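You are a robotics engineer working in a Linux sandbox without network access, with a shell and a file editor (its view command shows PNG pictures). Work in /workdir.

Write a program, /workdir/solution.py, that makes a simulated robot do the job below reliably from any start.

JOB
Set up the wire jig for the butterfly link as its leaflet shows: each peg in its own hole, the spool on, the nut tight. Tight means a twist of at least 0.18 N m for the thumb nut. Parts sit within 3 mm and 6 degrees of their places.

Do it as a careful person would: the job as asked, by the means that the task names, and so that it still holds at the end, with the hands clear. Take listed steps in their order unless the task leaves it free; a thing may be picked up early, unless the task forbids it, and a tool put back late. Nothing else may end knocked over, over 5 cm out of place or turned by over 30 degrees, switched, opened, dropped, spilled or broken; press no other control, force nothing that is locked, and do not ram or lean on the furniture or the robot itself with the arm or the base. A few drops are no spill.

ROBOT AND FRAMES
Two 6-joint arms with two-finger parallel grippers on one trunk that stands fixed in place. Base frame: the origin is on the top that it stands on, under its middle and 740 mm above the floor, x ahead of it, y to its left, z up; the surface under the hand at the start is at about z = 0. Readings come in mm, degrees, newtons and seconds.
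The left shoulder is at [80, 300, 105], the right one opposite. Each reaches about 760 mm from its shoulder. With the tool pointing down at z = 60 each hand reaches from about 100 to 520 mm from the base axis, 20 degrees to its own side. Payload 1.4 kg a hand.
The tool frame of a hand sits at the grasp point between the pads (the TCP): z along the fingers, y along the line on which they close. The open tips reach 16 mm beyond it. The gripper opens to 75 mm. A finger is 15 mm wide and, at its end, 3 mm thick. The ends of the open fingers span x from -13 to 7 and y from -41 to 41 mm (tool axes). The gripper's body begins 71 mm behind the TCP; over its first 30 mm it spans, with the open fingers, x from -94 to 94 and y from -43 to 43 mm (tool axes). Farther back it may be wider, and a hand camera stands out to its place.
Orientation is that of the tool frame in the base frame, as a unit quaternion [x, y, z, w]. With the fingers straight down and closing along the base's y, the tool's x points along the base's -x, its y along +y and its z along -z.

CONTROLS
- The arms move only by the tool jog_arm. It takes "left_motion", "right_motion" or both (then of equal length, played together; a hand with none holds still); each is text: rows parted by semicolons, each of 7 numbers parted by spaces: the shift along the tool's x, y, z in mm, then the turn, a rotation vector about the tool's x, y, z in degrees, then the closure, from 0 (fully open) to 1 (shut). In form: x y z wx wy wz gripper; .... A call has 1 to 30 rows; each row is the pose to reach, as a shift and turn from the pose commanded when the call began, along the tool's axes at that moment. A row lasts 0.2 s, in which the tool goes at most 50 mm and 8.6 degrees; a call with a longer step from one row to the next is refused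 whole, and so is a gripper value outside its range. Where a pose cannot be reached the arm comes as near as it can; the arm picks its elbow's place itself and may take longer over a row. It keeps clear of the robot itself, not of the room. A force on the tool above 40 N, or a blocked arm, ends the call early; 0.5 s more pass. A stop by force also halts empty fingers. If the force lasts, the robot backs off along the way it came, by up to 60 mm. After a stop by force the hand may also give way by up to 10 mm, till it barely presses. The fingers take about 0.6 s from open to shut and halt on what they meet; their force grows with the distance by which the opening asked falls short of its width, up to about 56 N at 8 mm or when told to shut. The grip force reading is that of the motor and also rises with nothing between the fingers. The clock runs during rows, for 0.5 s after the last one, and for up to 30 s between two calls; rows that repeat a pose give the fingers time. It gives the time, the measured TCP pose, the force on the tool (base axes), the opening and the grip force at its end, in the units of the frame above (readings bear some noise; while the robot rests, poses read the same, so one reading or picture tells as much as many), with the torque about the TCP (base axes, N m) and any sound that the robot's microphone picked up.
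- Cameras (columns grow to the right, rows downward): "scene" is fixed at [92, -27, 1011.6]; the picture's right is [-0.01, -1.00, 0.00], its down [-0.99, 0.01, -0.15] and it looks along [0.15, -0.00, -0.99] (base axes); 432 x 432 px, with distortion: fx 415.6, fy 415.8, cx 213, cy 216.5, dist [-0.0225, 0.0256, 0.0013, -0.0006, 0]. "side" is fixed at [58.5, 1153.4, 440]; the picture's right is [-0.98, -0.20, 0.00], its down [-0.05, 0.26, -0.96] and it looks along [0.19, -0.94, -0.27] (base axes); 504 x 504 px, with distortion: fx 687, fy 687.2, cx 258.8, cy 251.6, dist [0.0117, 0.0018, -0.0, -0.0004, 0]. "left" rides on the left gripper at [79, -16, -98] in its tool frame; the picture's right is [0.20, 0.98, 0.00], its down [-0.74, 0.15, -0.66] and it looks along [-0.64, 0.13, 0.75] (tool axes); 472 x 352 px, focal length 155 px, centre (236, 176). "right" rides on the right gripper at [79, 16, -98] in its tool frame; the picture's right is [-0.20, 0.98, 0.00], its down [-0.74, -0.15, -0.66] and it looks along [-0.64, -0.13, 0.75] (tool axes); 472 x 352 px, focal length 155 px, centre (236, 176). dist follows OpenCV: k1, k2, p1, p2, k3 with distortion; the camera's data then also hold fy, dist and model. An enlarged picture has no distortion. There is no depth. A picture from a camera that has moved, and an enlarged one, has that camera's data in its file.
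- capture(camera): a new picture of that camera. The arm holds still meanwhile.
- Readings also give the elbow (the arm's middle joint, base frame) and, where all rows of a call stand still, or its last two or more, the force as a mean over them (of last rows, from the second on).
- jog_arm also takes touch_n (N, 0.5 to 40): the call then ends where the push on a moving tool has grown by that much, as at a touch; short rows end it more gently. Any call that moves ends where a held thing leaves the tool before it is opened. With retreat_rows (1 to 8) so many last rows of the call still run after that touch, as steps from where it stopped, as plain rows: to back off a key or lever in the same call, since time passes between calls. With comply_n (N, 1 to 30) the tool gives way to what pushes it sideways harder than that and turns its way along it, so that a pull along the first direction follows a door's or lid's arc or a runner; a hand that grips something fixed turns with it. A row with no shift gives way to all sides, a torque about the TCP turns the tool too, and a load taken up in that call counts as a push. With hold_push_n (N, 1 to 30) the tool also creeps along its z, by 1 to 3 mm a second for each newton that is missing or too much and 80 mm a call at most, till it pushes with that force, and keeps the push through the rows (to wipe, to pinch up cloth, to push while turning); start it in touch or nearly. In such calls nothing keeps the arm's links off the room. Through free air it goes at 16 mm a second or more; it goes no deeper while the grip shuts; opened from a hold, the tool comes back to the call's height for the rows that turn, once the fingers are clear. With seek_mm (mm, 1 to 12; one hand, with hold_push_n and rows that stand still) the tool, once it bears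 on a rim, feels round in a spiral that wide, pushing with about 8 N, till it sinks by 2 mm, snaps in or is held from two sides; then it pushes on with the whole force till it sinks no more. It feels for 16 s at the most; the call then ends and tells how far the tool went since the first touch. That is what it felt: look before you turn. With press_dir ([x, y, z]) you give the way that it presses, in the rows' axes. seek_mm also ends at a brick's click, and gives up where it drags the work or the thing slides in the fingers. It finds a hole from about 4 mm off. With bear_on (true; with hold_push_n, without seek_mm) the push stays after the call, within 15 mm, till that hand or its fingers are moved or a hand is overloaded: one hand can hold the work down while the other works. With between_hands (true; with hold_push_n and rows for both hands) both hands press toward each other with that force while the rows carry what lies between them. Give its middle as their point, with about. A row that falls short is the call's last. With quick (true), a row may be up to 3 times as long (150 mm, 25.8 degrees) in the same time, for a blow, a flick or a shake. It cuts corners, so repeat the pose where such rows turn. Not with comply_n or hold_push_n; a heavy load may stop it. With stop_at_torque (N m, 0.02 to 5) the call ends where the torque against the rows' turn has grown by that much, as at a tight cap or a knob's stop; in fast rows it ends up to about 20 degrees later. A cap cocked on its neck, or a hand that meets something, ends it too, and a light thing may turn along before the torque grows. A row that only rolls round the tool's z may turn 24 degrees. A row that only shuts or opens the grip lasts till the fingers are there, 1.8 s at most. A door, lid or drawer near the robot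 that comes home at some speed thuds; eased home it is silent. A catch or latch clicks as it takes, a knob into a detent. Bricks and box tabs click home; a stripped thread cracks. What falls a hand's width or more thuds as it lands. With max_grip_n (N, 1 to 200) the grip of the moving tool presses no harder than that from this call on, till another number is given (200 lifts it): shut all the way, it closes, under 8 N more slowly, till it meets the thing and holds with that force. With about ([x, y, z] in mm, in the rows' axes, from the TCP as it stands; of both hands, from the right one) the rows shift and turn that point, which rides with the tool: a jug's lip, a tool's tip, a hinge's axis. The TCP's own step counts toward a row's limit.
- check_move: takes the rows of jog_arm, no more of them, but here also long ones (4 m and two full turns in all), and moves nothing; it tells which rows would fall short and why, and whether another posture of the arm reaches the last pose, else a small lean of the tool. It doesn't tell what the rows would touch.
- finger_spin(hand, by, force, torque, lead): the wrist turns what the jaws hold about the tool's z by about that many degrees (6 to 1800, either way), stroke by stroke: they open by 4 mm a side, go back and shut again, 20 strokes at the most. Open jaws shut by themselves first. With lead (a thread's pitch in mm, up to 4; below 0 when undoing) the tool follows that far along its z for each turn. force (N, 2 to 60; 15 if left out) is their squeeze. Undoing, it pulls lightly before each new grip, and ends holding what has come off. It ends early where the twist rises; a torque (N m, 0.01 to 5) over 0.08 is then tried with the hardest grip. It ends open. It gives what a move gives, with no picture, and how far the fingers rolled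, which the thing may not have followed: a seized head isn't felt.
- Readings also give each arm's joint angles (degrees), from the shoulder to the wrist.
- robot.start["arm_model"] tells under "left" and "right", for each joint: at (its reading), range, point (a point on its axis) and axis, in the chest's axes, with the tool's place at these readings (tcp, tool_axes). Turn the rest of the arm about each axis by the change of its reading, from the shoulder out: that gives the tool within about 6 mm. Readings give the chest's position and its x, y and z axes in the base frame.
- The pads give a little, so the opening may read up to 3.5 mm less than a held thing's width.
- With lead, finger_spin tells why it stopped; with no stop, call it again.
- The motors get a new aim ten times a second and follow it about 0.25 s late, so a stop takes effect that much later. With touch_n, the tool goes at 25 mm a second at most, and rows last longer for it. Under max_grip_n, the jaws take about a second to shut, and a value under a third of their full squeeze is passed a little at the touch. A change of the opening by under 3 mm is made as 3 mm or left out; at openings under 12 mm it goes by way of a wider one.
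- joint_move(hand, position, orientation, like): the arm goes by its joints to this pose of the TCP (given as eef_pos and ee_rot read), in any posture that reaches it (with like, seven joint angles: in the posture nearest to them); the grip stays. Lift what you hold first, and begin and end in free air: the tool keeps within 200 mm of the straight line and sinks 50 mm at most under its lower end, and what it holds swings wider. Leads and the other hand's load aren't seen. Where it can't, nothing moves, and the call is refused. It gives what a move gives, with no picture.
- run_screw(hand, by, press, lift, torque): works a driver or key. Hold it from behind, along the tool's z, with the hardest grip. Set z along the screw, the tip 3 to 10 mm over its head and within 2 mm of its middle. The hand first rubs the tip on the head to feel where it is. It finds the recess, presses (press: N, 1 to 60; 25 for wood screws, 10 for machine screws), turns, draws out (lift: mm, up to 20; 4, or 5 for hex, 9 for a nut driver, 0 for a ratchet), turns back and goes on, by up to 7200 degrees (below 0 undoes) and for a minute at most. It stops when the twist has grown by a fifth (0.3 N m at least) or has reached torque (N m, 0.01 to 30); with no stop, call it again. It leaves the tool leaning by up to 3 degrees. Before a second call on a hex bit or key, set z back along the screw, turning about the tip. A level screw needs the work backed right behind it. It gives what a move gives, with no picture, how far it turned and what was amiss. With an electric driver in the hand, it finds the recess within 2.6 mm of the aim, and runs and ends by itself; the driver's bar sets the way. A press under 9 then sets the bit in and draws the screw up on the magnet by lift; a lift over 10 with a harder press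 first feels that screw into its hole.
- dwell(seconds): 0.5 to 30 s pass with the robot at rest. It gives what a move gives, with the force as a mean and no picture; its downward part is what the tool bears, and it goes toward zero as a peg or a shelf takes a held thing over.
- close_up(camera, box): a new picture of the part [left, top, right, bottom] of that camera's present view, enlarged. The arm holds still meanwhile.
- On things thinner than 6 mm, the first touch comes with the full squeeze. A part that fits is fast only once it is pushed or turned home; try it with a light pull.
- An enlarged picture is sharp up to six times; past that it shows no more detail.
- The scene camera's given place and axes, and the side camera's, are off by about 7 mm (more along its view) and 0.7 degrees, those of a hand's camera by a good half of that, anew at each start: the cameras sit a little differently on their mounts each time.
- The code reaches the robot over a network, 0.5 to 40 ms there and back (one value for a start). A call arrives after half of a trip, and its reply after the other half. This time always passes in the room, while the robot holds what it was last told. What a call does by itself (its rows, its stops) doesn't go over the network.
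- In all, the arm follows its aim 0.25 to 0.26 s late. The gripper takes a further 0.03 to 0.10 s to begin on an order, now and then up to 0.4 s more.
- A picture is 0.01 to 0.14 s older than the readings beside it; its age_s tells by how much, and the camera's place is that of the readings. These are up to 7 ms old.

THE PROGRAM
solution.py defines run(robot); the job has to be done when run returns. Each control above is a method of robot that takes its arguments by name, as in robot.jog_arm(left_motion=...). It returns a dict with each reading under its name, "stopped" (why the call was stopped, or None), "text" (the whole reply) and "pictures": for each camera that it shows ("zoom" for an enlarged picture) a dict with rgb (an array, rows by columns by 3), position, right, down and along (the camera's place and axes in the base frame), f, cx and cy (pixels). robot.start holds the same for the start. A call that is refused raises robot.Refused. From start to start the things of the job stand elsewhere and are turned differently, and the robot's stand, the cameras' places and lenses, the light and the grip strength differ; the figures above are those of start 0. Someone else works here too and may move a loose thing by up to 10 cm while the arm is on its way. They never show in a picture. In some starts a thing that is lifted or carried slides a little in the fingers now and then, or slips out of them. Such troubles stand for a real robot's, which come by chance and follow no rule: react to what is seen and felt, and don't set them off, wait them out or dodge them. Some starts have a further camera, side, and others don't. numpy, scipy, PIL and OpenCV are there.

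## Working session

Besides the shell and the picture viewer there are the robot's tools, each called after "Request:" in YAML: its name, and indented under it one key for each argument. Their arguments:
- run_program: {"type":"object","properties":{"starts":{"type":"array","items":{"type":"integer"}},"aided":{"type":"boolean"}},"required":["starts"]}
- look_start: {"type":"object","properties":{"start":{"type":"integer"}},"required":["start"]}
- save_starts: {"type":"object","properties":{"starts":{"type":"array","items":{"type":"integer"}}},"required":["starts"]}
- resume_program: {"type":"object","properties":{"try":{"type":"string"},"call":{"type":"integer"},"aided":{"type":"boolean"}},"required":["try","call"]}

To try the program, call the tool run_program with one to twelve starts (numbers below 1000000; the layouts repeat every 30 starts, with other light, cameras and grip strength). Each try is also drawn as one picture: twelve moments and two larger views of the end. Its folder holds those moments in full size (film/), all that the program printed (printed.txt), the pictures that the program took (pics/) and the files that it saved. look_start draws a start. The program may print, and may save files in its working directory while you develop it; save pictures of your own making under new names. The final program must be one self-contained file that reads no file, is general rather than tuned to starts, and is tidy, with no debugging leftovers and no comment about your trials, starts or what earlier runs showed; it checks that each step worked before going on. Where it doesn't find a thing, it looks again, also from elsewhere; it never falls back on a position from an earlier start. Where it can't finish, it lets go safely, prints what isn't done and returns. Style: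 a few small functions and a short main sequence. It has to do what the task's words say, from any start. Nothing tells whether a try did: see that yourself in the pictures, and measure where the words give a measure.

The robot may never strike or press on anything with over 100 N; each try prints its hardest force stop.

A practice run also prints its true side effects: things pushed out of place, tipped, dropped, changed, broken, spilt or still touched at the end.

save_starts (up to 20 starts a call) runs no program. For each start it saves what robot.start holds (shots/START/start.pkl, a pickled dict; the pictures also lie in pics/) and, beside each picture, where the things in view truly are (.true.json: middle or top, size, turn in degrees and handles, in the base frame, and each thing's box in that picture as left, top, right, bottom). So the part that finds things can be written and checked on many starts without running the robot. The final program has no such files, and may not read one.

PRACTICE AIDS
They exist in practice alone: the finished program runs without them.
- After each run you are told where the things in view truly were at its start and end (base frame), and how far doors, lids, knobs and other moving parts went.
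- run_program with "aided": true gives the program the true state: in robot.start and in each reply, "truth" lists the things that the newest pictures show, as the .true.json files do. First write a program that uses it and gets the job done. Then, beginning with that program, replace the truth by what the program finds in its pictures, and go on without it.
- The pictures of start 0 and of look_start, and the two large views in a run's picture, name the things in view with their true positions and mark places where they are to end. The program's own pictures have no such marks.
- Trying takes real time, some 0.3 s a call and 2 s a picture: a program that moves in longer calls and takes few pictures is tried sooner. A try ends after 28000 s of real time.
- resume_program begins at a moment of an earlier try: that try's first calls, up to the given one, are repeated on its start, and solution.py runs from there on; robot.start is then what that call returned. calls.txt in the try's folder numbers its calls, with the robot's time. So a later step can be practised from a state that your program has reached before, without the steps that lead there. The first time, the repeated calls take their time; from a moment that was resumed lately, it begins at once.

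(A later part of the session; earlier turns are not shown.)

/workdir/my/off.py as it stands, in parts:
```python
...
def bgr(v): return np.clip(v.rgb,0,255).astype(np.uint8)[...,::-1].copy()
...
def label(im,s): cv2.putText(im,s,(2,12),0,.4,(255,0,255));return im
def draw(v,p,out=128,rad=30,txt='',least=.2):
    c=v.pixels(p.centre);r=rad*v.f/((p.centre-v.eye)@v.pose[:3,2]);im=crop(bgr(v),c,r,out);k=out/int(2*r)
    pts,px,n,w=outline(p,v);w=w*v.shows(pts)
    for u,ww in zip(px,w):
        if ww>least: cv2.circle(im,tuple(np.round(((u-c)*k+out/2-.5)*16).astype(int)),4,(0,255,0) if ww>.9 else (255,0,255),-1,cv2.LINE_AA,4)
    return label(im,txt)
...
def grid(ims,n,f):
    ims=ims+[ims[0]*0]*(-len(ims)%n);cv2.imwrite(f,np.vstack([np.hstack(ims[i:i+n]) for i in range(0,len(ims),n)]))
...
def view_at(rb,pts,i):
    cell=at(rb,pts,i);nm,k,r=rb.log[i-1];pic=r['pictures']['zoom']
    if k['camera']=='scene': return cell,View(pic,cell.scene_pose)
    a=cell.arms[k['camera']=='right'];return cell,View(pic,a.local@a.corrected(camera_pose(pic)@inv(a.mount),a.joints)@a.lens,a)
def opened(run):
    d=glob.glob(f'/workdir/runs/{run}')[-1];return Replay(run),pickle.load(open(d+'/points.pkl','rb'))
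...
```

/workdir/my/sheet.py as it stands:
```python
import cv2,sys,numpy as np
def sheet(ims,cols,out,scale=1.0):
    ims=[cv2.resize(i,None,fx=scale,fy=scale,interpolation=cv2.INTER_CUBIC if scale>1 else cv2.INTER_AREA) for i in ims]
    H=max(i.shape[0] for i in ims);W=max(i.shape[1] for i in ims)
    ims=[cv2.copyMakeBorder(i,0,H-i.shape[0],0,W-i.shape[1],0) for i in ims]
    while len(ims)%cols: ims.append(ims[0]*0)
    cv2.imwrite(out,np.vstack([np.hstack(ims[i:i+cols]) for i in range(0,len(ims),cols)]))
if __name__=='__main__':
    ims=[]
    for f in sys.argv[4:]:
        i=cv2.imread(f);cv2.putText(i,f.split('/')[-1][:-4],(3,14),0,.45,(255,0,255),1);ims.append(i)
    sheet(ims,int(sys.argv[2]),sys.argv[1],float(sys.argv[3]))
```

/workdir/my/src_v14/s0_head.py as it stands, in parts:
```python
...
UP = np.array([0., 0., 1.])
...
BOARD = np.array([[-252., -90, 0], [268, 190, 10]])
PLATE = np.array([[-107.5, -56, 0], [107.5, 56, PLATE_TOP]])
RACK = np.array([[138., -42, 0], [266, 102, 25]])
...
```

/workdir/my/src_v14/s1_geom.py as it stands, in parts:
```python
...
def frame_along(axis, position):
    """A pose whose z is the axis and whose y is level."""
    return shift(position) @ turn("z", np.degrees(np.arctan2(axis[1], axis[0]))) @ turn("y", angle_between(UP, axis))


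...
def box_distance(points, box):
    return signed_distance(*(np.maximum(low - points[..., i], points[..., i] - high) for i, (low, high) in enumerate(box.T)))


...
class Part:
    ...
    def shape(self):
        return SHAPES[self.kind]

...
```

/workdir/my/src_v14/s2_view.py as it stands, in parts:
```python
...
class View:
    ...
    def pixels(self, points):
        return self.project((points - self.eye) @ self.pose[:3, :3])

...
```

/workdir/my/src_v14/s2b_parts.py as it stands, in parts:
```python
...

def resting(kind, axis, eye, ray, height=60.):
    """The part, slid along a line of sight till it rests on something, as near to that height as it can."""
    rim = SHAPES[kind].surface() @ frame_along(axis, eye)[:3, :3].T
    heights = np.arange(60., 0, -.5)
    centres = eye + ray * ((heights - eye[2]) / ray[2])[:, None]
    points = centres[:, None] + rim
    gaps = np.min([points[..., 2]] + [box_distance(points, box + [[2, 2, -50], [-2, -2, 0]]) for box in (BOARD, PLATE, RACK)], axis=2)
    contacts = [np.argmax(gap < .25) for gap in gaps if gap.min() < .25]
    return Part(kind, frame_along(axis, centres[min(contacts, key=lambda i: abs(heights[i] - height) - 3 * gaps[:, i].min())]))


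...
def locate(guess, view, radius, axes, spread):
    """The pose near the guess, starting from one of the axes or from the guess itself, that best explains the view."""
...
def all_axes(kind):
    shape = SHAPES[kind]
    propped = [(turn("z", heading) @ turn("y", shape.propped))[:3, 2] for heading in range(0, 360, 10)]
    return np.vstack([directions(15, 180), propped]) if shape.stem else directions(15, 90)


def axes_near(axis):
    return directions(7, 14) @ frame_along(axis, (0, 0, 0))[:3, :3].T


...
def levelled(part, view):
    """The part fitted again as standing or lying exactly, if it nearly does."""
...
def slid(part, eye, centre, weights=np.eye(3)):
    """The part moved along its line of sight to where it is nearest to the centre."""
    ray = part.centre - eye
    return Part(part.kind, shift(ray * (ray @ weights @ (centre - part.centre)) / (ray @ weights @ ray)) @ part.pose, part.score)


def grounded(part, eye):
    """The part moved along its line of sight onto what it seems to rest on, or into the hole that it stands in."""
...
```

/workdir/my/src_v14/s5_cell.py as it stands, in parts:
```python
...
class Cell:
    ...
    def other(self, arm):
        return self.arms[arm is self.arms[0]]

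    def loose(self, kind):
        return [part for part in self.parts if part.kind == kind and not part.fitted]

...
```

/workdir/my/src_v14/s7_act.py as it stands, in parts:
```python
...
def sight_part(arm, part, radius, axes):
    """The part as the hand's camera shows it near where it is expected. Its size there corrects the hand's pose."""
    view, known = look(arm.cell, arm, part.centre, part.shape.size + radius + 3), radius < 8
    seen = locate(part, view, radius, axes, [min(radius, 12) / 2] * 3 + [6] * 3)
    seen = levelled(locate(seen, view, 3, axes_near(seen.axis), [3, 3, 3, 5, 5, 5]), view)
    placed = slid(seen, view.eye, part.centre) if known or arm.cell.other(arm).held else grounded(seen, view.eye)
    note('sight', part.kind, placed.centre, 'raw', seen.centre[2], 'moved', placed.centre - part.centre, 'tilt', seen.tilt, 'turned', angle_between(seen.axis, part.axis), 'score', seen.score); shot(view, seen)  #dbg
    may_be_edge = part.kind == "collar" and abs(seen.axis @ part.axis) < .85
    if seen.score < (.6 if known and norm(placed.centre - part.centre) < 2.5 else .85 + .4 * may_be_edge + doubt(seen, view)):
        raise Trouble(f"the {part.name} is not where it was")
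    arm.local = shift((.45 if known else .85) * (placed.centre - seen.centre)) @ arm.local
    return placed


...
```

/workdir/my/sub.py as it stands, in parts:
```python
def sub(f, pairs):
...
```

```bash
cd /workdir && sed -n 330,400p src/s7_act.py; cat src/s0_head.py; cat my/t100.py my/off.py; ls runs | tail -8; ls
```

```text
def empty_hands(cell, seat):
    """Lay down what is held and get both hands clear."""
    for arm in sorted(cell.arms, key=lambda arm: 1 + by_stem(arm.held) if arm.held else 0):
        other = cell.other(arm)
        if norm((arm.pose - other.pose)[:3, 3]) < 80:
            let_go(arm, arm.opening + 12, -70 * arm.pose[:3, 2])
        elif arm.held and arm.opening > 2:
            lift(arm, seat)
            lay_down(arm)
        elif clearance(arm, arm.joints, loaded_hand(arm)) < 20:
            let_go(arm, arm.opening + 6, 35 * UP)
        arm.held = None


def persist(cell, seat):
    """Fit a part at the seat. After each trouble, clear the hands, look anew and try again."""
    troubled = False
    for _ in range(20):
        try:
            if troubled:
                empty_hands(cell, seat)
                look_around(cell)
            if (troubled and seat_gap(hover(cell, seat).arm, seat) <= allowed_gap(seat)) or fit(cell, seat):
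                if seat.kind == "nut":
                    tighten(cell, seat)
                cell.parts = [part for part in cell.parts if part.fitted or part.apart(seat) > 10] + [seat]
                return
            troubled = False
        except Trouble as trouble:
            print(f"Trying again: {trouble}.")
            note('TROUBLE', trouble)  #dbg
            troubled = True
            cell.failures.append(cell.attempt)
    raise Trouble(f"the {seat.name} could not be fitted")


def unfilled(cell):
    return [seat for seat in SEATS if seat not in cell.parts]


def give_up(cell):
    """Leave nothing in the hands and take them away, as far as that can be done."""
    with contextlib.suppress(Trouble):
        empty_hands(cell, (unfilled(cell) or SEATS)[0])
    for arm in cell.arms:
        with contextlib.suppress(Trouble):
            if arm.held:
                lower(arm, arm.load.nose * [1, 1, 0] - 8 * UP)
                let_go(arm, arm.opening + 12, 35 * UP)
            park(arm)


def run(robot):
    cell = Cell(robot)
    try:
        find_jig(cell)
        calibrate(cell)
        look_around(cell)
        for _ in range(3):
            for seat in unfilled(cell):
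                persist(cell, seat)
            look_around(cell)
            if not unfilled(cell):
                note('DONE')  #dbg
                return
    except Trouble as trouble:
        print(f"Stopped: {trouble}.")
        note('TROUBLE final', trouble)  #dbg
        give_up(cell)
    print("Not fitted:", ", ".join(seat.name for seat in unfilled(cell)) or "nothing")
"""Set up the wire jig for the butterfly link.

Units are mm, degrees and newtons. All places are in the jig's frame: the origin lies on the table
under the middle of the plate, x runs from the stud toward the holes, y toward the leaflet, z up.
A part's frame has its origin in the middle of its body and z along its axis, up when it is fitted.
"""
import contextlib
import copy
import functools
import itertools
from dataclasses import dataclass

import cv2
import numpy as np
from scipy import ndimage
from scipy.optimize import differential_evolution, least_squares
from scipy.spatial import cKDTree
from scipy.spatial.transform import Rotation

inv, norm = np.linalg.inv, np.linalg.norm
UP = np.array([0., 0., 1.])

# ---------------------------------------------------------------- the kit and its leaflet

PLATE_TOP = 28.
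HOLES = np.array([[-21.5 + 18 * col, 36. - 18 * row, PLATE_TOP] for row in range(5) for col in range(7)])
STUD = np.array([-72.5, 0., PLATE_TOP])
STUD_TOP = 82.
BOARD = np.array([[-252., -90, 0], [268, 190, 10]])
PLATE = np.array([[-107.5, -56, 0], [107.5, 56, PLATE_TOP]])
RACK = np.array([[138., -42, 0], [266, 102, 25]])
BASKET = np.array([[429., -105, 0], [680, 215, 90]])
SIDE_WALL = 680.
LEAFLET_FOOT, LEAFLET_SPAN, LEAFLET_LEAN = 212., (-235., 270.), np.radians(27)
TILES = np.array([[x, y, 15.] for x in (-270, -70, 130, 330) for y in (-120, 105)])
OUTER_TILES = np.array([[x, y, 15.] for x, y in [(-480, -100), (-480, 130), (-370, 330), (400, 330),
                                                 (-100, -320), (130, -320), (330, -320)]])
PITCH, NUT_TWIST = 1.25, .27

# (row, column) in the leaflet's view from above; the stud lies beside column 0
PATTERN = {"blue": [(2, 3), (0, 3), (3, 0), (3, 6)], "yellow": [(1, 1), (1, 5)], "red": [(4, 2), (4, 4)]}


@dataclass(frozen=True)
class Shape:
    """A solid of revolution: a body about the origin and, under it, a thinner stem (pin or boss)."""
    radius: float
    half: float
    stem_radius: float
    stem: float
    bore: float
    chamfer_contrast: float
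    profile: tuple

    @property
    def size(self):
        return norm(self.profile, axis=1).max()

    @property
    def girth(self):
        """About the length of its outline."""
        return 7 * self.radius + 4 * self.half

    @property
    def propped(self):
        """Its tilt when it lies on the rim of its body and the end of its stem."""
        return 90 - np.degrees(np.arctan2(self.radius - self.stem_radius, self.stem - .7))

    def surface(self):
        angles = np.radians(np.arange(0, 360, 15))
        return np.vstack([np.c_[r * np.cos(angles), r * np.sin(angles), z + 0 * angles] for r, z in self.profile])


def peg_shape(r):
    corners = (0, -20), (2.1, -20), (3, -18.8), (3, -9), (r, -8.8), (r, 8), (r - 1, 9), (0, 9)
    return Shape(r, 9., 3., 11., 0., .3, tuple((.99 * r, .99 * z) for r, z in corners))


SHAPES = {
    "blue": peg_shape(7.), "yellow": peg_shape(13.), "red": peg_shape(10.),
    "spool": Shape(25., 15., 0., 0., 4.5, .4, ((4.5, -15), (25, -15), (25, -12), (21.8, -12), (21.8, 12), (25, 12),
                                               (25, 15), (5.5, 15), (4.5, 14))),
    "collar": Shape(15., 4.5, 0., 0., 4.5, .4, ((5.5, -4.5), (14.4, -4.5), (15, -3.9), (15, 3.9), (14.4, 4.5),
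                                                (5.5, 4.5), (4.5, 3.5), (4.5, -3.5))),
    "nut": Shape(13., 4.5, 7., 5., 4.1, .6, ((4.9, -9.3), (7, -9.3), (7, -4.5), (12, -4.45), (13.2, -3.6),
                                             (13.2, 3.6), (12, 4.5), (4.9, 4.5), (4.1, 3.7), (4.1, -8.5))),
}


class Trouble(Exception):
    """A step that did not work."""


exec(open('/workdir/my/off.py').read())
rb,pts=opened('051_start4024')
ims=[]
for i in [91,507,520,524,535,543,549,581,1532]:
    for j in range(i,i-5,-1):
        if rb.log[j-1][0]=='close_up':
            cell,v=view_at(rb,pts,j)
            c=v.pixels(np.array([-265,103,10.]))
            if 0<c[0]<v.rgb.shape[1] and 0<c[1]<v.rgb.shape[0]:
                ims.append(label(cv2.resize(bgr(v),(300,300),interpolation=cv2.INTER_AREA),f'{j} {rb.log[j-1][1]["camera"]}'));break
grid(ims,5,'my/a.png')
cell=at(rb,pts,588)
print([a.foot for a in cell.arms],[a.stand_error for a in cell.arms],cell.arms[0].limits)
# offline helpers: exec this to get the program's namespace + log loading + replay
import glob,pickle,sys,os,time,json
sys.path.insert(0,'/workdir/my')
from sheet import sheet
exec(compile(''.join(open(f).read() for f in sorted(glob.glob('/workdir/src/s*.py'))),'/workdir/solution.py','exec'))
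np.set_printoptions(precision=2, suppress=True, linewidth=200)
def note(*a): print(*a)
def load(run):
    d=glob.glob(f'/workdir/runs/{run}')[-1];st,notes=pickle.load(open(d+'/head.pkl','rb'))
    return st,[x for f in sorted(glob.glob(d+'/log[0-9]*.pkl')) for x in pickle.load(open(f,'rb'))],notes
def kind_of(name):
    for k in SHAPES:
        if k in name and 'cone' not in name: return k
class Replay:
    class Refused(Exception): pass
    def __init__(s,run): s.start,s.log,s.notes=load(run);s.i=0
    def __getattr__(s,name):
        def f(**k):
            n,kk,r=s.log[s.i];s.i+=1
            assert n==name,(s.i,n,name)
            if isinstance(r,str): raise s.Refused(r)
            return r
        return f
DSS=[1,3,4,9,10,12,13,14,16,17,30]
def ds(s):
    D=pickle.load(open(f'/workdir/my/ds_{s}.pkl','rb'))
    for v in D['fing']+D['tiles']+D['sights']+[t[k] for t in D['th'] for k in('scene','hand') if t[k]]: v.rgb=v.rgb.astype(np.float32)
    return D
def bgr(v): return np.clip(v.rgb,0,255).astype(np.uint8)[...,::-1].copy()
def crop(im,c,h,out=None):
    r=cv2.getRectSubPix(im,(int(2*h),int(2*h)),(float(c[0]),float(c[1])))
    return cv2.resize(r,(out,out),interpolation=cv2.INTER_CUBIC) if out else r
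def label(im,s): cv2.putText(im,s,(2,12),0,.4,(255,0,255));return im
def draw(v,p,out=128,rad=30,txt='',least=.2):
    c=v.pixels(p.centre);r=rad*v.f/((p.centre-v.eye)@v.pose[:3,2]);im=crop(bgr(v),c,r,out);k=out/int(2*r)
    pts,px,n,w=outline(p,v);w=w*v.shows(pts)
    for u,ww in zip(px,w):
        if ww>least: cv2.circle(im,tuple(np.round(((u-c)*k+out/2-.5)*16).astype(int)),4,(0,255,0) if ww>.9 else (255,0,255),-1,cv2.LINE_AA,4)
    return label(im,txt)
def shot(*a): pass
def mkview(e):
    import types
    v=View(e['pic'],e['pose']);v.arm=types.SimpleNamespace(lens=e['lens'],opening=e['opening']);v.opening=e['opening'];return v
def grid(ims,n,f):
    ims=ims+[ims[0]*0]*(-len(ims)%n);cv2.imwrite(f,np.vstack([np.hstack(ims[i:i+n]) for i in range(0,len(ims),n)]))
def at(rb,pts,i):
    """cell just before call i (1-based)"""
    cell=Cell(rb);cell.state=([rb.start]+[x[2] for x in rb.log[:i-1] if 'left_eef_pos' in x[2]])[-1];d=pts[i-1]
    vars(cell).update(d['cell']);cell.parts=[Part(*p) for p in d['parts']]
    for a,(v,h) in zip(cell.arms,d['arms']): vars(a).update(v);a.held=h and Part(*h)
    return cell
def view_at(rb,pts,i):
    cell=at(rb,pts,i);nm,k,r=rb.log[i-1];pic=r['pictures']['zoom']
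    if k['camera']=='scene': return cell,View(pic,cell.scene_pose)
    a=cell.arms[k['camera']=='right'];return cell,View(pic,a.local@a.corrected(camera_pose(pic)@inv(a.mount),a.joints)@a.lens,a)
def opened(run):
    d=glob.glob(f'/workdir/runs/{run}')[-1];return Replay(run),pickle.load(open(d+'/points.pkl','rb'))
def nominal(s):
    cell=pickle.load(open(f'/workdir/my/ds_{s}.pkl','rb'))['cell'];cell.failures=[]
    for a in cell.arms: a.local=np.eye(4);a.held=None
    return cell
055_start4055
056_start4055
057_start4055
058_start4024
058_start4054
058_start4055
058_start4085
058_start4115
__pycache__
my
pics
runs
shots
solution.py
src
start0
```

```bash
cd /workdir && cat my/n.sh; bash my/n.sh 058_start4115 640 720 | cut -c1-260 | head -60
```

```text
#!/bin/bash
# notes of a run between two calls: n.sh 015_start0 170 212 [exclude]
awk -v a=$2 -v b=$3 '$1>=a && $1<=b' /workdir/runs/$1/notes.txt | grep -vE "${4:-zzzz}|survey [a-z]+ \[\]" | sed -E 's/raw \[[^]]*\] moved/mv/; s/([0-9]+[0-9]\.[0-9])[0-9]+/\1/g; s/ +/ /g; s/\[ /[/g; s/ \]/]/g; s/\.0,/,/g; s/, /,/g; s/\. / /g' | cut -c1-170
642 sight red [278.0 70.2 17.6] raw 14.2 moved [-1.39 -1.35 -0.89] tilt 30.9 turned 5.22 score 1.40
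648 sight red [278.2 70.5 17.7] raw 9.13 moved [0.18 0.25 0.16] tilt 32.8 turned 16.2 score 1.34
656 sight red [279.4 68.0 18.6] raw 21.3 moved [1.15 -2.47 0.89] tilt 40.4 turned 16.1 score 1.16
663 sight red [284.5 70.0 23.5] raw 22.1 moved [5.09 1.94 4.84] tilt 54.7 turned 14.3 score 1.02
666 closing [-0.01 -0.34 -0.86] [0.51 -0.01 -0.86]
667 TROUBLE the red peg is not in the fingers
668 lay [25 110 30.] [0 0 1.] 0.70
669 TROUBLE stopped in row 6 (right hand): the held thing left the tool; the commanded pose is now the measured one
672 jig moved [0 -0.01 0 0 0 -0.]
673 still [1.85,1.84,1.85,1.88,1.74,1.76,1.78]
683 survey red [([270,35,34.0],90,0.73),([-242,-124,20.0],0,0.34)]
686 survey spool [([-211,73,25.0],0,1.4),([-307,19,25.0],90,0.45),([-297,-13,15.0],0,0.11)]
690 survey nut [([-242,-125,4.0],180,1.13),([-148,1,21.0],15,0.45),([249,29,38.0],90,0.0),([111,-96,15.0],101,0.01)]
694 survey collar [([-149,2,14.0],0,1.65),([105,-93,24.0],76,0.0),([-17,-29,43.0],90,0.51),([-218,-200,4.0],0,0.33)]
707 survey red [([270,35,34.0],90,0.68)]
713 jig 21 [0.06 0.48 -2.86 0.57 -0.12 -2.14]
714 SEATED red [0.81 6.89 5.7] 0.32 -0.20
714 plan red [270.0 35.1 33.5] 90 right cost 14.8 4.26 hold [18.9 0 16.7] [0.97 -0 0.26] open 19.0 [-10.6 16.5 99.5 69.0 68.8 113.6]
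719 sight red [283.7 41.1 10.] raw 18.7 moved [13.6 6 -23.5] tilt 89.9 turned 0.59 score 0.75
719 TROUBLE the red peg is not where it was
```

```bash
cd /workdir && cat > my/t120.py <<'E'
exec(open('/workdir/my/off.py').read())
rb,pts=opened('058_start4115')
ims=[]
for i in [642,648,656,663,667,680,681,682,683,707,719]:
    for j in range(i,i-5,-1):
        if rb.log[j-1][0]=='close_up':
            cell,v=view_at(rb,pts,j)
            c=v.pixels(np.array([280,55,15.]))
            if 0<c[0]<v.rgb.shape[1] and 0<c[1]<v.rgb.shape[0]:
                ims.append(label(cv2.resize(bgr(v),(300,300),interpolation=cv2.INTER_AREA),f'{j} {rb.log[j-1][1]["camera"]}'));print(j,v.eye);break
grid(ims,4,'my/a.png')
E
python3 my/t120.py; bash my/n.sh 058_start4115 720 2000 'survey (spool|nut|collar)|still|jig|SEATED' | cut -c1-200 | head -30; cat src/s5_cell.py
```

```text
642 [214.01  48.26 152.17]
648 [212.63  38.14 141.91]
656 [196.8   69.77 129.5 ]
663 [189.39 105.28 109.4 ]
663 [189.39 105.28 109.4 ]
679 [-243.65 -227.83 1083.05]
681 [-243.65 -227.83 1083.05]
682 [-243.65 -227.83 1083.05]
682 [-243.65 -227.83 1083.05]
707 [-243.65 -227.83 1083.05]
719 [310.5   76.71 187.21]
734 survey red [([270,35,34.0],90,0.72),([-242,-124,20.0],0,0.32)]
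757 survey red [([270,35,34.0],90,0.67)]
882 survey red [([266,29,38.0],32,0.34)]
908 TROUBLE no red peg is to be seen
923 survey red [([270,35,34.0],90,0.74),([-242,-124,20.0],0,0.3)]
948 survey red [([270,35,34.0],90,0.68)]
958 plan red [270.0 35.1 33.5] 90 right cost 15.6 4.25 hold [18.9 0 16.7] [0.97 -0 0.26] open 19.0 [-10.6 16.5 99.5 69.0 68.8 113.5]
968 sight red [283.1 40.3 10.] raw 23.3 moved [13.1 5.17 -23.5] tilt 89.9 turned 2.14 score 0.80
968 TROUBLE the red peg is not where it was
983 survey red [([270,35,34.0],90,0.7),([-242,-124,20.0],0,0.29)]
1007 survey red [([270,35,34.0],90,0.67)]
1131 survey red [([267,30,38.0],32,0.32)]
1157 TROUBLE no red peg is to be seen
1172 survey red [([270,35,34.0],90,0.72),([-242,-124,20.0],0,0.26)]
1196 survey red [([270,35,34.0],90,0.69)]
1203 plan red [270.0 35.1 33.5] 90 right cost 16.3 4.28 hold [18.9 -0 16.7] [0.97 -0 0.26] open 19.0 [-10.6 16.4 99.6 69.0 68.8 113.6]
1208 sight red [283.4 42.2 10.] raw 20.4 moved [13.4 7.07 -23.5] tilt 89.9 turned 0.42 score 0.75
1208 TROUBLE the red peg is not where it was
1223 survey red [([270,35,34.0],90,0.7),([-242,-124,20.0],0,0.28)]
1247 survey red [([270,35,34.0],90,0.69)]
1372 survey red [([267,30,38.0],32,0.41)]
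1398 TROUBLE no red peg is to be seen
1413 survey red [([270,35,34.0],90,0.71),([-242,-124,20.0],0,0.32)]
1438 survey red [([270,35,34.0],90,0.69)]
1448 plan red [269.9 35.1 33.5] 90 right cost 15.5 4.21 hold [18.9 0 16.7] [0.97 -0 0.26] open 19.0 [-10.6 16.5 99.4 69.1 68.8 113.4]
1458 sight red [283.1 38.4 10.] raw 23.4 moved [13.2 3.26 -23.5] tilt 89.9 turned 0.94 score 0.73
1458 TROUBLE the red peg is not where it was
1473 survey red [([270,35,34.0],90,0.72),([-242,-124,20.0],0,0.34)]
1497 survey red [([270,35,34.0],90,0.69)]
1507 plan red [270.0 35.1 33.5] 90 right cost 16.9 0.94 hold [0.5 -0 12.] [-1 0 0.] open 32.8 [13.5 24.1 83.4 69.8 89.0 -42.8]
# ---------------------------------------------------------------- the robot in its room

class Cell:
    """The robot, its latest readings and what is known of the things before it."""

    def __init__(self, robot):
        self.robot, self.state = robot, robot.start
        self.base, self.scene_pose, self.parts = np.eye(4), np.eye(4), []
        self.attempt, self.failures = np.eye(4), []
        self.arms = [Arm(self, "left"), Arm(self, "right")]

    def other(self, arm):
        return self.arms[arm is self.arms[0]]

    def loose(self, kind):
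        return [part for part in self.parts if part.kind == kind and not part.fitted]

    def call(self, control, **arguments):
        try:
            reply = getattr(self.robot, control)(**arguments)
        except self.robot.Refused as refusal:
            raise Trouble(f"{control} was refused: {refusal}") from refusal
        if "left_eef_pos" in reply:
            self.state = reply
        return reply


def postures_over(arm, place, slants):
    """For each swing and pitch, a posture about so from which the hand's camera overlooks the place."""
    hand = hand_spheres(OPEN, arm.side)
    for swing, pitch in slants:
        for scale, extra in itertools.product((1, .6, .3), (0, 10, 20, -20)):
            pose = tool_pose(place, heading_from(arm, place) + swing * scale, pitch + extra) @ shift([-25, 0, -115])
            joints = arm.solve(pose, margin=5.)
            if joints is not None and clearance(arm, joints, hand) > 25:
                yield joints
                break


def finger_outline():
    """Points on the open fingers' outline in the tool frame, and the outline's direction there."""
    corners = np.array([[7, 7.35, -10.8], [7, 2.7, TIP], [7, 0, TIP], [-5, 0, TIP], [-28.5, 0, -14]]) + [0, OPEN / 2, 0]
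    edges = [np.c_[np.linspace(a, b, count + 2)[1:-1] * [1, sign, 1], np.tile(unit(a - b) * [sign, 1, sign], (count, 1))]
             for sign in (1, -1) for a, b, count in zip(corners, corners[1:], (16, 3, 8, 16))]
    return np.hsplit(np.vstack(edges), 2)


def find_lens(arm, views):
    """The camera's pose in the tool frame, from the fingers' outline against several backgrounds."""
    view, (points, along), error = views[0], finger_outline(), np.zeros(6)
    view.rgb, view.pose = np.mean([other.rgb for other in views], axis=0), arm.mount
    normals = unit(view.pixels(points + along) - view.pixels(points))[:, ::-1] * [1, -1]
    local, light = apply(inv(arm.mount), points), np.log(view.smooth.mean(2) + 10)
    for step in (2.5, .8):
        trials = error[:3] + step * np.array(list(itertools.product(range(-6, 7), repeat=3))) * [1, 1, 1.5]
        pixels = view.project(local - trials[:, None])
        contrast = sample(light, pixels + 3 * step * normals) - sample(light, pixels - 3 * step * normals)
        error[:3] = trials[np.tanh(3 * contrast).mean(1).argmax()]

    def seen(values):
        return view.project(apply(inv(screw(values)), local))

    for reach in (5, 3, 2):
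        pixels = seen(error)
        offsets, clear = edge_offsets(view, pixels, normals, reach)
        error = least_squares(lambda values: np.r_[2 * clear * (((seen(values) - pixels) * normals).sum(1) - offsets),
                                                   values / np.repeat([8, .3], 3)], error, loss="soft_l1").x
    return arm.mount @ screw(error)


def fit_errors(cell, sights):
    """Find the robot's place and each arm's offsets from sights of the jig."""
    base = cell.base
    spread = np.r_[25, 25, 1, np.tile([1.2, .5, 1.2, 2.5, 2.5, 2.5, 2, 1, 2.5, .4, .4, .4, 4, 4, 4], 2)]

    def adopt(values):
        cell.base = base @ screw([*values[:2], 0, 0, 0, values[2]])
        for arm, own in zip(cell.arms, values[3:].reshape(2, -1)):
            arm.offsets, arm.tool_error = own[:6], screw(own[6:12])
            arm.stand_error = own[12:] + (arm.home_pose - arm.chain(arm.home + arm.offsets)[0])[:3, 3]

    def errors(values):
        adopt(values)
        misses = [unscrew(inv(view.arm.corrected(view.reading, view.joints)) @ view.pose @ inv(view.arm.lens)) for view in sights]
        return np.r_[values / spread, (misses / np.array([.6, .6, .6, .2, .25, .4])).ravel()]

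    adopt(least_squares(errors, np.zeros(len(spread)), loss="soft_l1", f_scale=2.).x)


def calibrate(cell):
    """Let each hand's camera look at its fingers and at the jig, and learn the arm's errors from that."""
    sights = []
    for arm in cell.arms:
        fingers, before = [], len(sights)
        for joints in postures_over(arm, HOLES.mean(0), ((0, 8), (-60, 15), (60, 15), (15, 35), (-25, 0))):
            with contextlib.suppress(Trouble):
                travel(arm, joints)
                fingers.append(look_at_hand(arm, [0, 0, 10], 58))
                max_shift = 25 if len(sights) > before else 70
                view = look(cell, arm, HOLES.mean(0), 60 + max_shift)
                if len(register(view, max_shift, (30, 10))) >= 31:
                    sights.append(view)
                    fit_errors(cell, sights)
        choose_parking(arm)
        park(arm)
        if len(sights) < before + 2:
            raise Trouble(f"the {arm.name} camera did not see the jig")
        arm.lens = find_lens(arm, fingers)
        fit_errors(cell, sights)


def follow_jig(cell):
    """With both arms out of the way, see anew where the jig is, since it may slide."""
    for arm in cell.arms:
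        park(arm)
    view = look(cell, None, HOLES.mean(0), 90)
    if len(register(view, 9, (4, .3))) >= 12:
        moved = view.pose @ inv(cell.scene_pose)
        moved = screw([*(apply(moved, HOLES) - HOLES).mean(0)[:2], 0, 0, 0, unscrew(moved)[5]])
        note('jig moved', unscrew(moved))  #dbg
        cell.base, cell.scene_pose = moved @ cell.base, moved @ cell.scene_pose


def look_around(cell):
    """See whether the fitted pegs are still in their holes, and where the loose parts are, also behind the arms."""
    follow_jig(cell)
    view = look(cell, None, HOLES.mean(0), 90)
    note('still', [round(float(locate(part, view, 3, [], [2] * 6).score), 2) for part in cell.parts if part.fitted and not part.shape.bore])  #dbg
    cell.parts = [part for part in cell.parts if part.fitted and (part.shape.bore or locate(part, view, 3, [], [2] * 6).score > .7)]
    doubtful = []
    for take_aside in (park, unfold):
        if len(cell.parts) < len(SEATS):
            for arm in cell.arms:
                take_aside(arm)
            doubtful += survey(cell, None, TILES, 150)
    accept(cell, doubtful)


def search(cell, seat):
    """Look farther out for the part that the seat lacks, and then from the hands."""
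    accept(cell, survey(cell, None, OUTER_TILES, 150))
    for x, y in itertools.product(range(-330, 400, 140), (-170, -40, 90, 190)):
        if cell.loose(seat.kind):
            return
        centre = np.array([x, y, 15.])
        arm = min(cell.arms, key=lambda arm: norm(arm.foot - centre))
        spots = [centre + [*offset, 0] for offset in itertools.product((-35, 35), repeat=2)]
        for joints in itertools.islice(postures_over(arm, centre, ((0, 25), (0, -5), (90, 5), (-90, 5))), 1):
            park(cell.other(arm))
            with contextlib.suppress(Trouble):
                travel(arm, joints)
                accept(cell, survey(cell, arm, spots, 45))
    if not cell.loose(seat.kind):
        cell.failures.clear()
        raise Trouble(f"no {seat.name} is to be seen")
```

View /workdir/my/a.png

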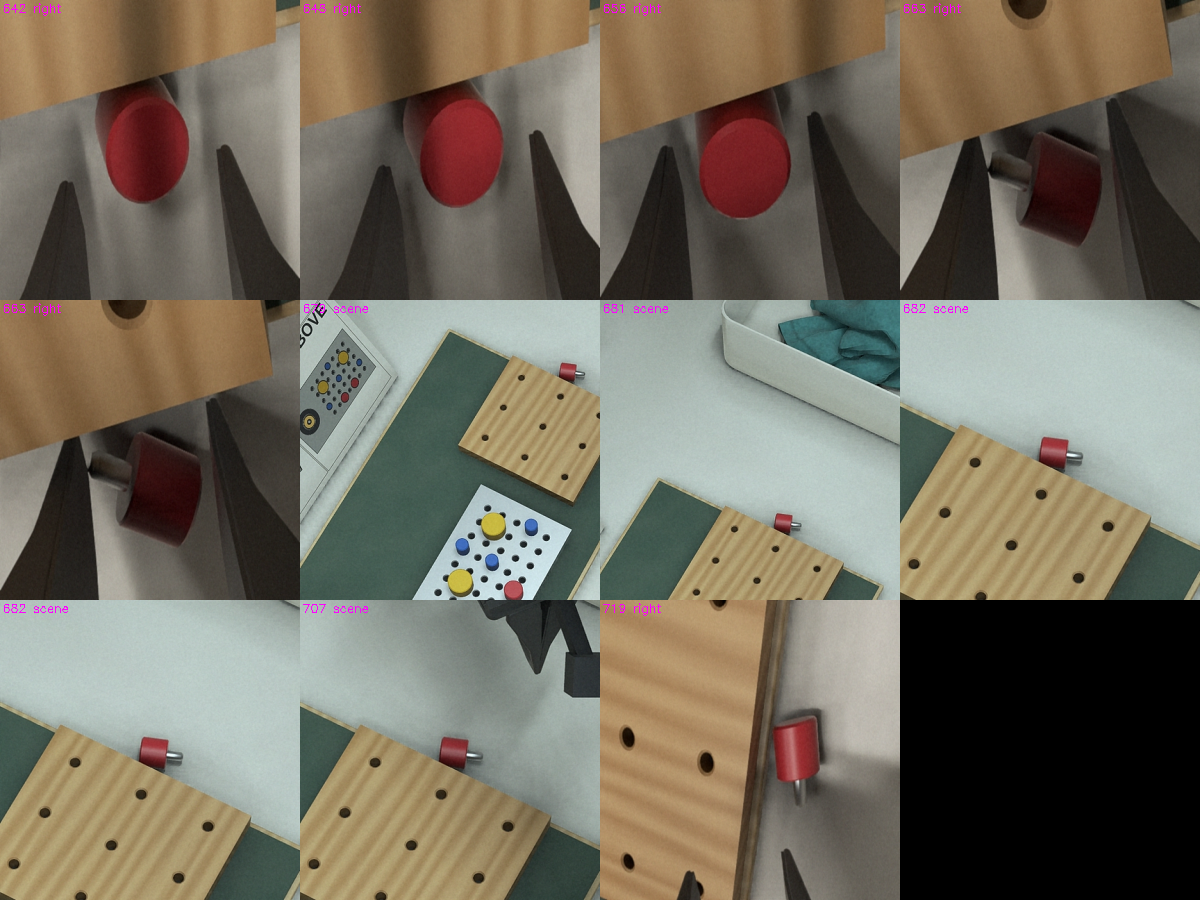

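```bash
cd /workdir && cat > my/t121.py <<'E'
exec(open('/workdir/my/off.py').read())
rb,pts=opened('058_start4115')
for j in (719,968,1208,1458):
    cell,v=view_at(rb,pts,j)
    part=cell.loose('red')[0]
    t=time.time()
    seen=locate(part,v,20,all_axes('red'),[6]*6);print(j,part.centre,seen.centre,seen.tilt,seen.score,time.time()-t)
    for k in range(4):
        t=time.time()
        seen=locate(seen,v,3,axes_near(seen.axis),[3,3,3,5,5,5]);print('  ',seen.centre,seen.tilt,seen.axis,seen.score,time.time()-t)
E
python3 my/t121.py; grep -n "def box_distance" -A6 src/s1_geom.py src/s4_plan.py
```

```text
719 [270.02  35.19  33.5 ] [284.96  42.89  18.37] 88.95555562769277 0.560735037202381 1.1323814392089844
   [284.83  42.75  17.76] 88.6249865093748 [-0.33  0.94  0.02] 0.7506478566659553 0.16983819007873535
   [284.76  42.7   17.46] 88.323422602446 [-0.33  0.94  0.03] 0.7581378458782543 0.1658179759979248
   [284.74  42.68  17.33] 88.19945856388756 [-0.32  0.95  0.03] 0.762902078061739 0.1809844970703125
   [284.73  42.67  17.3 ] 88.15056916269741 [-0.32  0.95  0.03] 0.7713080698064803 0.17600536346435547
968 [270.02  35.17  33.5 ] [285.53  43.25  23.02] 89.01918035842552 0.7787315722456114 1.0085813999176025
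   [285.71  43.5   24.11] 89.74675772602762 [-0.3   0.96  0.  ] 0.7972344647639339 0.1917409896850586
   [285.55  43.23  22.97] 89.17428123022927 [-0.31  0.95  0.01] 0.8294621326413277 0.1853618621826172
   [285.5   43.17  22.74] 88.98620784022984 [-0.31  0.95  0.02] 0.8696629493566542 0.18888449668884277
   [285.68  43.44  23.85] 89.61098307441462 [-0.3   0.95  0.01] 0.8175150171434141 0.18911004066467285
1208 [270.01  35.16  33.5 ] [284.71  44.16  18.83] 87.28231799021574 0.624263151711802 0.9801244735717773
   [284.74  44.15  18.91] 87.2125719489492 [-0.31  0.95  0.05] 0.7528734615150537 0.16404390335083008
   [283.07  43.44  17.96] 86.03231818228792 [-0.31  0.95  0.07] 0.6666495816898237 0.1636793613433838
   [285.08  43.83  17.8 ] 88.53960377531642 [-0.39  0.92  0.03] 0.6374118208478836 0.16802263259887695
   [285.01  44.08  19.1 ] 88.75060373125768 [-0.36  0.93  0.02] 0.6899535311496315 0.18876194953918457
1458 [269.97  35.17  33.5 ] [285.64  41.6   23.41] 89.64611065482694 0.7185499594357536 0.9872825145721436
   [285.43  41.48  22.66] 88.88391668122664 [-0.32  0.95  0.02] 0.7343375406843431 0.18674778938293457
   [285.52  41.52  22.93] 88.80295088083237 [-0.31  0.95  0.02] 0.7895928346961294 0.18958759307861328
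   [285.56  41.55  23.07] 88.86934298739835 [-0.32  0.95  0.02] 0.7991387916285497 0.18420004844665527
   [285.58  41.56  23.15] 88.95750387605833 [-0.32  0.95  0.02] 0.7855365212414024 0.18233776092529297
src/s1_geom.py:72:def box_distance(points, box):
src/s1_geom.py-73-    return signed_distance(*(np.maximum(low - points[..., i], points[..., i] - high) for i, (low, high) in enumerate(box.T)))
src/s1_geom.py-74-
src/s1_geom.py-75-
src/s1_geom.py-76-def cylinder_distance(points, radius, low, high):
src/s1_geom.py-77-    x, y, z = points[..., 0], points[..., 1], points[..., 2]
src/s1_geom.py-78-    return signed_distance(np.sqrt(x * x + y * y) - radius, np.maximum(low - z, z - high))
```

```bash
cd /workdir && cat > my/t122.py <<'E'
exec(open('/workdir/my/off.py').read())
rb,pts=opened('058_start4115')
ims=[]
for j in (719,968):
    cell,v=view_at(rb,pts,j)
    part=cell.loose('red')[0]
    seen=locate(part,v,20,all_axes('red'),[6]*6)
    seen=locate(seen,v,3,axes_near(seen.axis),[3,3,3,5,5,5]);ims.append(draw(v,seen,350,txt=f'{seen.score:.2f}'))
    for z in (10,0,-10):
        g=slid(seen,v.eye,np.array([0,0,z]),np.diag(UP))
        s=locate(g,v,3,axes_near(seen.axis),[3,3,3,5,5,5]);print(j,z,s.centre,s.axis,s.score);ims.append(draw(v,s,350,txt=f'{s.score:.2f}'))
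grid(ims,4,'my/a.png')
E
python3 my/t122.py
```

```text
719 10 [282.15  38.4    3.1 ] [-0.34  0.94 -0.01] 1.0988724623842978
719 0 [282.11  38.34   2.82] [-0.34  0.94 -0.01] 1.2525358098663406
719 -10 [280.81  36.8   -3.81] [-0.33  0.94  0.05] 1.159574845018454
968 10 [281.69  37.72   5.48] [-0.32  0.95 -0.01] 1.2488221909973658
968 0 [281.61  37.64   5.12] [-0.32  0.95 -0.01] 1.3661612742037992
968 -10 [279.96  35.79  -2.11] [-0.32  0.95  0.06] 1.0386565351266048
```

View /workdir/my/a.png

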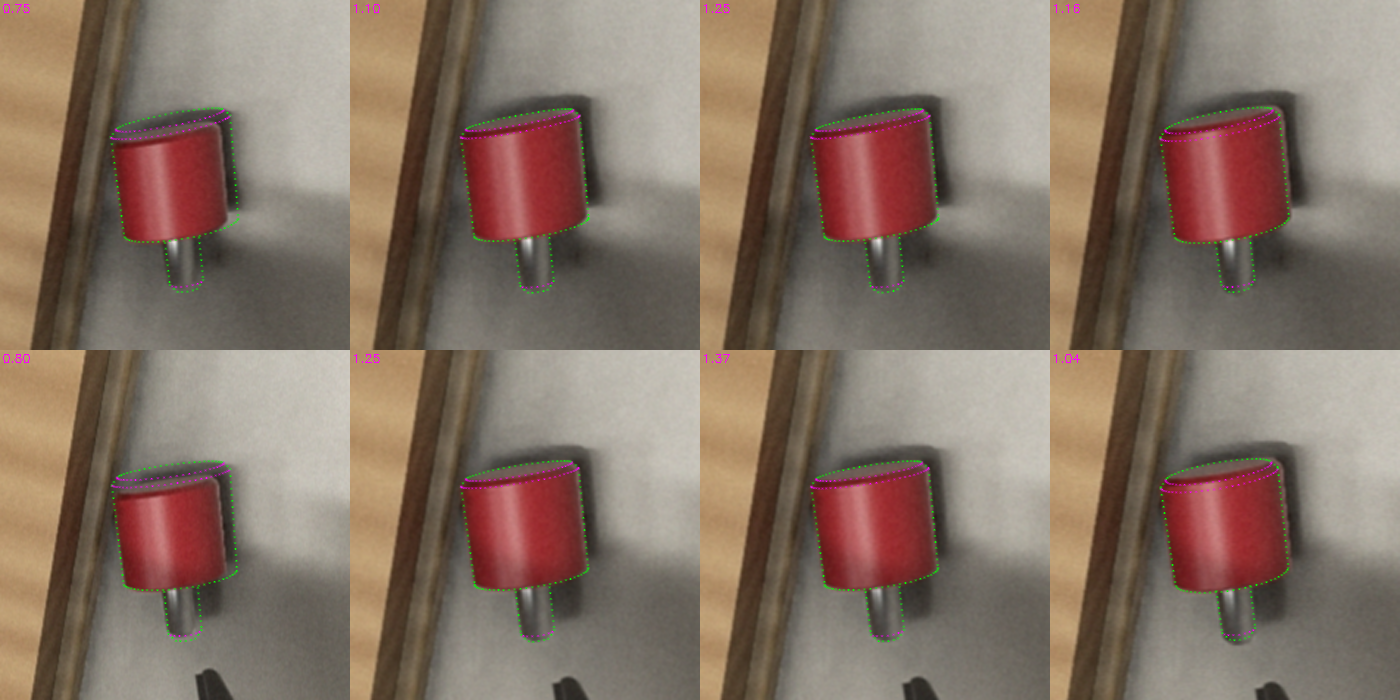

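```bash
cd /workdir && cat > my/e1.py <<'E'
exec(open('/workdir/my/sub.py').read())
sub('s2b_parts.py',[('''def resting(kind, axis, eye, ray, height=60.):
    """The part, slid along a line of sight till it rests on something, as near to that height as it can."""
''','''def resting(kind, axis, eye, ray, height=None):
    """The part, slid along a line of sight onto a support: the one nearest to that height, or the first steady one."""
'''),
('''    points = centres[:, None] + rim
    gaps = np.min([points[..., 2]] + [box_distance(points, box + [[2, 2, -50], [-2, -2, 0]]) for box in (BOARD, PLATE, RACK)], axis=2)
    contacts = [np.argmax(gap < .25) for gap in gaps if gap.min() < .25]
    return Part(kind, frame_along(axis, centres[min(contacts, key=lambda i: abs(heights[i] - height) - 3 * gaps[:, i].min())]))
''','''    points, boxes = centres[:, None] + rim, (BOARD, PLATE, RACK)
    gaps = np.min([points[..., 2]] + [box_distance(points, box + [[2, 2, -50], [-2, -2, 0]]) for box in boxes], axis=2)
    overhangs = [0 * heights] + [box_distance(centres * [1, 1, 0], box) for box in boxes]
    contacts = [(np.argmax(gap < .25), overhang) for gap, overhang in zip(gaps, overhangs) if gap.min() < .25]
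    costs = [(30 * (overhang[i] > 1) - heights[i] if height is None else abs(heights[i] - height)) - 3 * gaps[:, i].min()
             for i, overhang in contacts]
    return Part(kind, frame_along(axis, centres[contacts[np.argmin(costs)][0]]))
''')])
sub('s7_act.py',[('''    seen = levelled(locate(seen, view, 3, axes_near(seen.axis), [3, 3, 3, 5, 5, 5]), view)
    placed = slid(seen, view.eye, part.centre) if known or arm.cell.other(arm).held else grounded(seen, view.eye)
''','''    range_known = known or arm.cell.other(arm).held
    guesses = [seen] if range_known else [seen, resting(part.kind, seen.axis, view.eye, seen.centre - view.eye)]
    fits = [locate(guess, view, 3, axes_near(seen.axis), [3, 3, 3, 5, 5, 5]) for guess in guesses]
    seen = levelled(max(fits, key=lambda fitted: fitted.score), view)
    placed = slid(seen, view.eye, part.centre) if range_known else grounded(seen, view.eye)
''')])
E
python3 my/e1.py; grep -n "resting(" src/*.py | cut -c1-150; cat my/res.sh; cat my/thaw.py 2>/dev/null | head -40; bash my/res.sh 058_start4115 669 1
```

```text
src/s2b_parts.py:103:def resting(kind, axis, eye, ray, height=None):
src/s2b_parts.py:206:    top = resting(part.kind, part.axis, eye, part.centre - eye, part.centre[2]).centre
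src/s2c_survey.py:25:        centre = resting(kind, axis, eye, ray).centre
src/s2c_survey.py:37:    seen = locate(resting(kind, axes[i], view.eye, ray(row + 9, col + 9)), view, 6, axes, [3, 3, 3, 4, 4, 4])
src/s2c_survey.py:39:    part = resting(kind, UP if upright else levelled(seen, view).axis, view.eye, seen.centre - view.eye)
src/s6_grasp.py:304:            put, rest = (resting(kind, (turn("z", heading) @ turn("y", angle))[:3, 2], place + 100 * UP, -UP)
src/s7_act.py:8:    guesses = [seen] if range_known else [seen, resting(part.kind, seen.axis, view.eye, seen.centre - view.eye)]
#!/bin/bash
# res.sh RUN CALL: dev build that goes on from that call
cat > /workdir/my/res_tmp.py <<EOT

def run(robot):
    cell = thaw(robot, '$1', $2)
    try:
        for seat in unfilled(cell)[:${3:-99}]:
            persist(cell, seat)
        look_around(cell)
    except Trouble as t:
        note('TROUBLE final', t); print(t)
EOT
/workdir/my/build.sh /workdir/my/res_tmp.py
```

Request:
resume_program:
  try: "058_start4115"
  call: 669

```text
start 4115: the program ran to its end; ended at 1154 s after 163 calls; force stops 0; side effects: none; picture: runs/059_start4115/film.png
truly, at the start (base frame, mm): small blue peg middle [176.0, -178.0, 15.0], turned -115.0 degrees; small blue peg middle [195.0, -206.0, 15.0], turned -140.0 degrees; small blue peg middle [291.0, 122.0, 25.0], turned -23.0 degrees; small blue peg middle [239.0, -318.0, 7.0], turned -52.0 degrees; medium red peg middle [310.0, 164.0, 25.0], turned 101.0 degrees; medium red peg middle [443.0, -230.0, 15.0], turned 35.0 degrees; large yellow peg middle [345.0, -342.0, 15.0], turned 5.0 degrees; large yellow peg middle [414.0, 11.0, 25.0], turned -141.0 degrees; copper wire spool middle [170.0, 174.0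, 25.0], turned -20.0 degrees; brake collar middle [147.0, 82.0, 15.0], turned -146.0 degrees; thumb nut middle [-10.0, 87.0, 7.0], turned 14.0 degrees; short beige ring cone middle [294.0, 509.0, 28.0], turned -55.0 degrees; tall beige ring cone middle [293.0, 563.0, 40.0], turned -55.0 degrees; tall brown ring cone middle [356.0, 472.0, 40.0], turned -55.0 degrees; short brown ring cone middle [357.0, 418.0, 28.0], turned -55.0 degrees; teal t-shirt middle [579.0, -469.0, 36.0], its own corners (two of the hem, then the upper outer ends) [[628.0, -531.0, 5.0], [580.0, -476.0, 5.0], [632.0, -372.0, 5.0], [547.0, -557.0, 5.0]], the middle of its top edge [551.0, -386.0, 9.0], 20% lying open
truly, at the end (base frame, mm): small blue peg middle [248.0, -69.0, 32.0], turned -91.0 degrees; small blue peg middle [278.0, -49.0, 32.0], turned -109.0 degrees; small blue peg middle [203.0, -34.0, 32.0], turned -63.0 degrees; small blue peg middle [264.0, -123.0, 32.0], turned -27.0 degrees; medium red peg middle [209.0, -74.0, 32.0], turned 56.0 degrees; medium red peg middle [229.0, -104.0, 32.0], turned 16.0 degrees; large yellow peg middle [243.0, -29.0, 32.0], turned 81.0 degrees; large yellow peg middle [284.0, -88.0, 32.0], turned -172.0 degrees; copper wire spool middle [170.0, 174.0, 25.0], turned -20.0 degrees; brake collar middle [147.0, 82.0, 15.0], turned -146.0 degrees; thumb nut middle [-10.0, 87.0, 7.0], turned 14.0 degrees; short beige ring cone middle [294.0, 509.0, 28.0], turned -55.0 degrees; tall beige ring cone middle [293.0, 563.0, 40.0], turned -55.0 degrees; tall brown ring cone middle [356.0, 472.0, 40.0], turned -55.0 degrees; short brown ring cone middle [357.0, 418.0, 28.0], turned -55.0 degrees; wire jig middle [230.0, -42.0, 46.0], turned -55.0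 degrees
Trying again: the red peg is not where it was.
```

```bash
cd /workdir && bash my/n.sh 059_start4115 0 2000 'survey (spool|nut|collar)|still|jig|down' | cut -c1-200 | head -40
```

```text
0 plan red [279.4 71.6 18.5] 28 right cost 22.0 15.8 hold [0.5 0 12.] [0.5 -0 -0.87] open 32.8 [-1.38 22.4 91.8 56.3 76.5 49.7]
0 push option 2.45 [30.3 -17.5 0.] inf None None None
0 push option 2.45 [35 0 0.] inf None None None
0 push option 2.46 [30.3 17.5 0.] inf None None None
0 push option 2.97 [17.5 -30.3 0.] 23.3 right [0.24 0.17 0.96] [0.59 37.8 62.8 79.0 53.0 -66.]
0 push option 2.99 [17.5 30.3 0.] 13.3 right [0.17 0.12 0.98] [-9.29 20.6 94.5 59.4 35.0 -73.6]
0 push option 3.46 [60.6 -35 0.] inf None None None
0 push option 3.47 [70 0 0.] inf None None None
0 push option 3.47 [35 -60.6 0.] 23.3 right [0.24 0.17 0.96] [0.59 37.8 62.8 79.0 53.0 -66.]
0 push option 3.49 [60.6 35 0.] inf None None None
0 push option 3.52 [35 60.6 0.] 13.3 right [0.17 0.12 0.98] [-9.29 20.6 94.5 59.4 35.0 -73.6]
0 push option 4.74 [0 70 0.] 2.94 right [-0 -0 1.] [-2.27 22.7 84.6 74.4 53.0 -99.5]
6 sight red [282.1 43.2 3.79] raw 3.79 moved [2.71 -28.4 -14.7] tilt 19.8 turned 29.0 score 0.52
6 TROUBLE the red peg is not where it was
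22 survey red [([282,41,10.0],90,0.75),([-247,-125,20.0],0,0.35)]
46 survey red [([282,41,10.0],90,0.73)]
53 SEATED red [-0.84 -3.09 20.0] 15.6 -0.02
53 plan red [281.6 41.1 10.] 90 right cost 16.1 4.78 hold [18.0 0 21.0] [0.87 0 0.5] open 19.0 [-14.0 4.13 125.5 35.8 61.2 113.3]
58 sight red [283.7 40.2 10.] raw 3.03 moved [2.04 -0.84 0.] tilt 89.9 turned 0.12 score 1.34
58 leeway 344.7
61 sight red [279.6 35.6 10.2] raw 10.7 moved [-1.99 -5.45 0.24] tilt 90.0 turned 0.21 score 1.45
66 sight red [278.7 36.4 10.3] raw 10.2 moved [-0.95 0.78 0.15] tilt 89.9 turned 0.11 score 1.46
69 sight red [278.0 36.6 10.4] raw 10.1 moved [-0.63 0.15 0.08] tilt 89.8 turned 0.05 score 1.49
73 sight red [278.8 36.1 10.3] raw 10.6 moved [0.7 -0.47 -0.1] tilt 89.9 turned 0.12 score 1.46
76 sight red [277.5 37.0 10.5] raw 10.5 moved [-1.21 0.9 0.18] tilt 89.9 turned 0.29 score 1.60
77 closing [0.54 0.31 0.33] [0.86 0 0.51]
79 held [19.1 0.25 21.4] mv [0.49 0.25 0.08] axis [0.87 0 0.5] turned 0.27 score 1.40 open 4.80
81 held [18.9 0.04 21.5] mv [-0.1 -0.21 0.08] axis [0.85 -0 0.53] turned 2.03 score 1.37 open 4.80
81 meeting 0.71 65.7 [-43.7 29.9 174.7] [-0.91 0.17 0.39] [32.2 -37.8 143.9 13.2 58.1 63.3] [27.6 7.26 113.5 64.8 29.0 100.]
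84 held [19.0 0.11 21.6] mv [0.03 0.07 0.08] axis [0.85 0 0.53] turned 0.41 score 1.53 open 4.80
89 sight red [-28.7 21.5 177.6] raw 178.1 moved [1.78 -2.84 3.18] tilt 64.9 turned 0.34 score 1.75
93 sight red [-31.7 26.8 175.7] raw 175.2 moved [-3.01 5.28 -1.91] tilt 64.0 turned 1.27 score 1.88
98 sight red [-31.1 25.2 175.4] raw 175.3 moved [0.64 -1.57 -0.31] tilt 64.0 turned 0.29 score 1.75
100 closing [0.07 0.62 0.04] [-0.17 0 -0.98]
102 held [0.14 0.04 12.0] mv [-0.43 0.04 -0.02] axis [-0.18 0 -0.98] turned 0.28 score 1.01 open 18.9
112 held [0.14 0.05 11.9] mv [-0 0.01 -0.07] axis [-0.18 0 -0.98] turned 0.26 score 1.01 open 18.9
133 held [0.12 0.06 12.0] mv [-0.02 0.01 0.06] axis [-0.17 -0 -0.99] turned 0.57 score 1.04 open 18.9
133 gap [0.2 0.17 -0.22] [-0.45 -1.03 4.1]
137 SEATED red [0 0.02 0.38] 0.54 1.80
```

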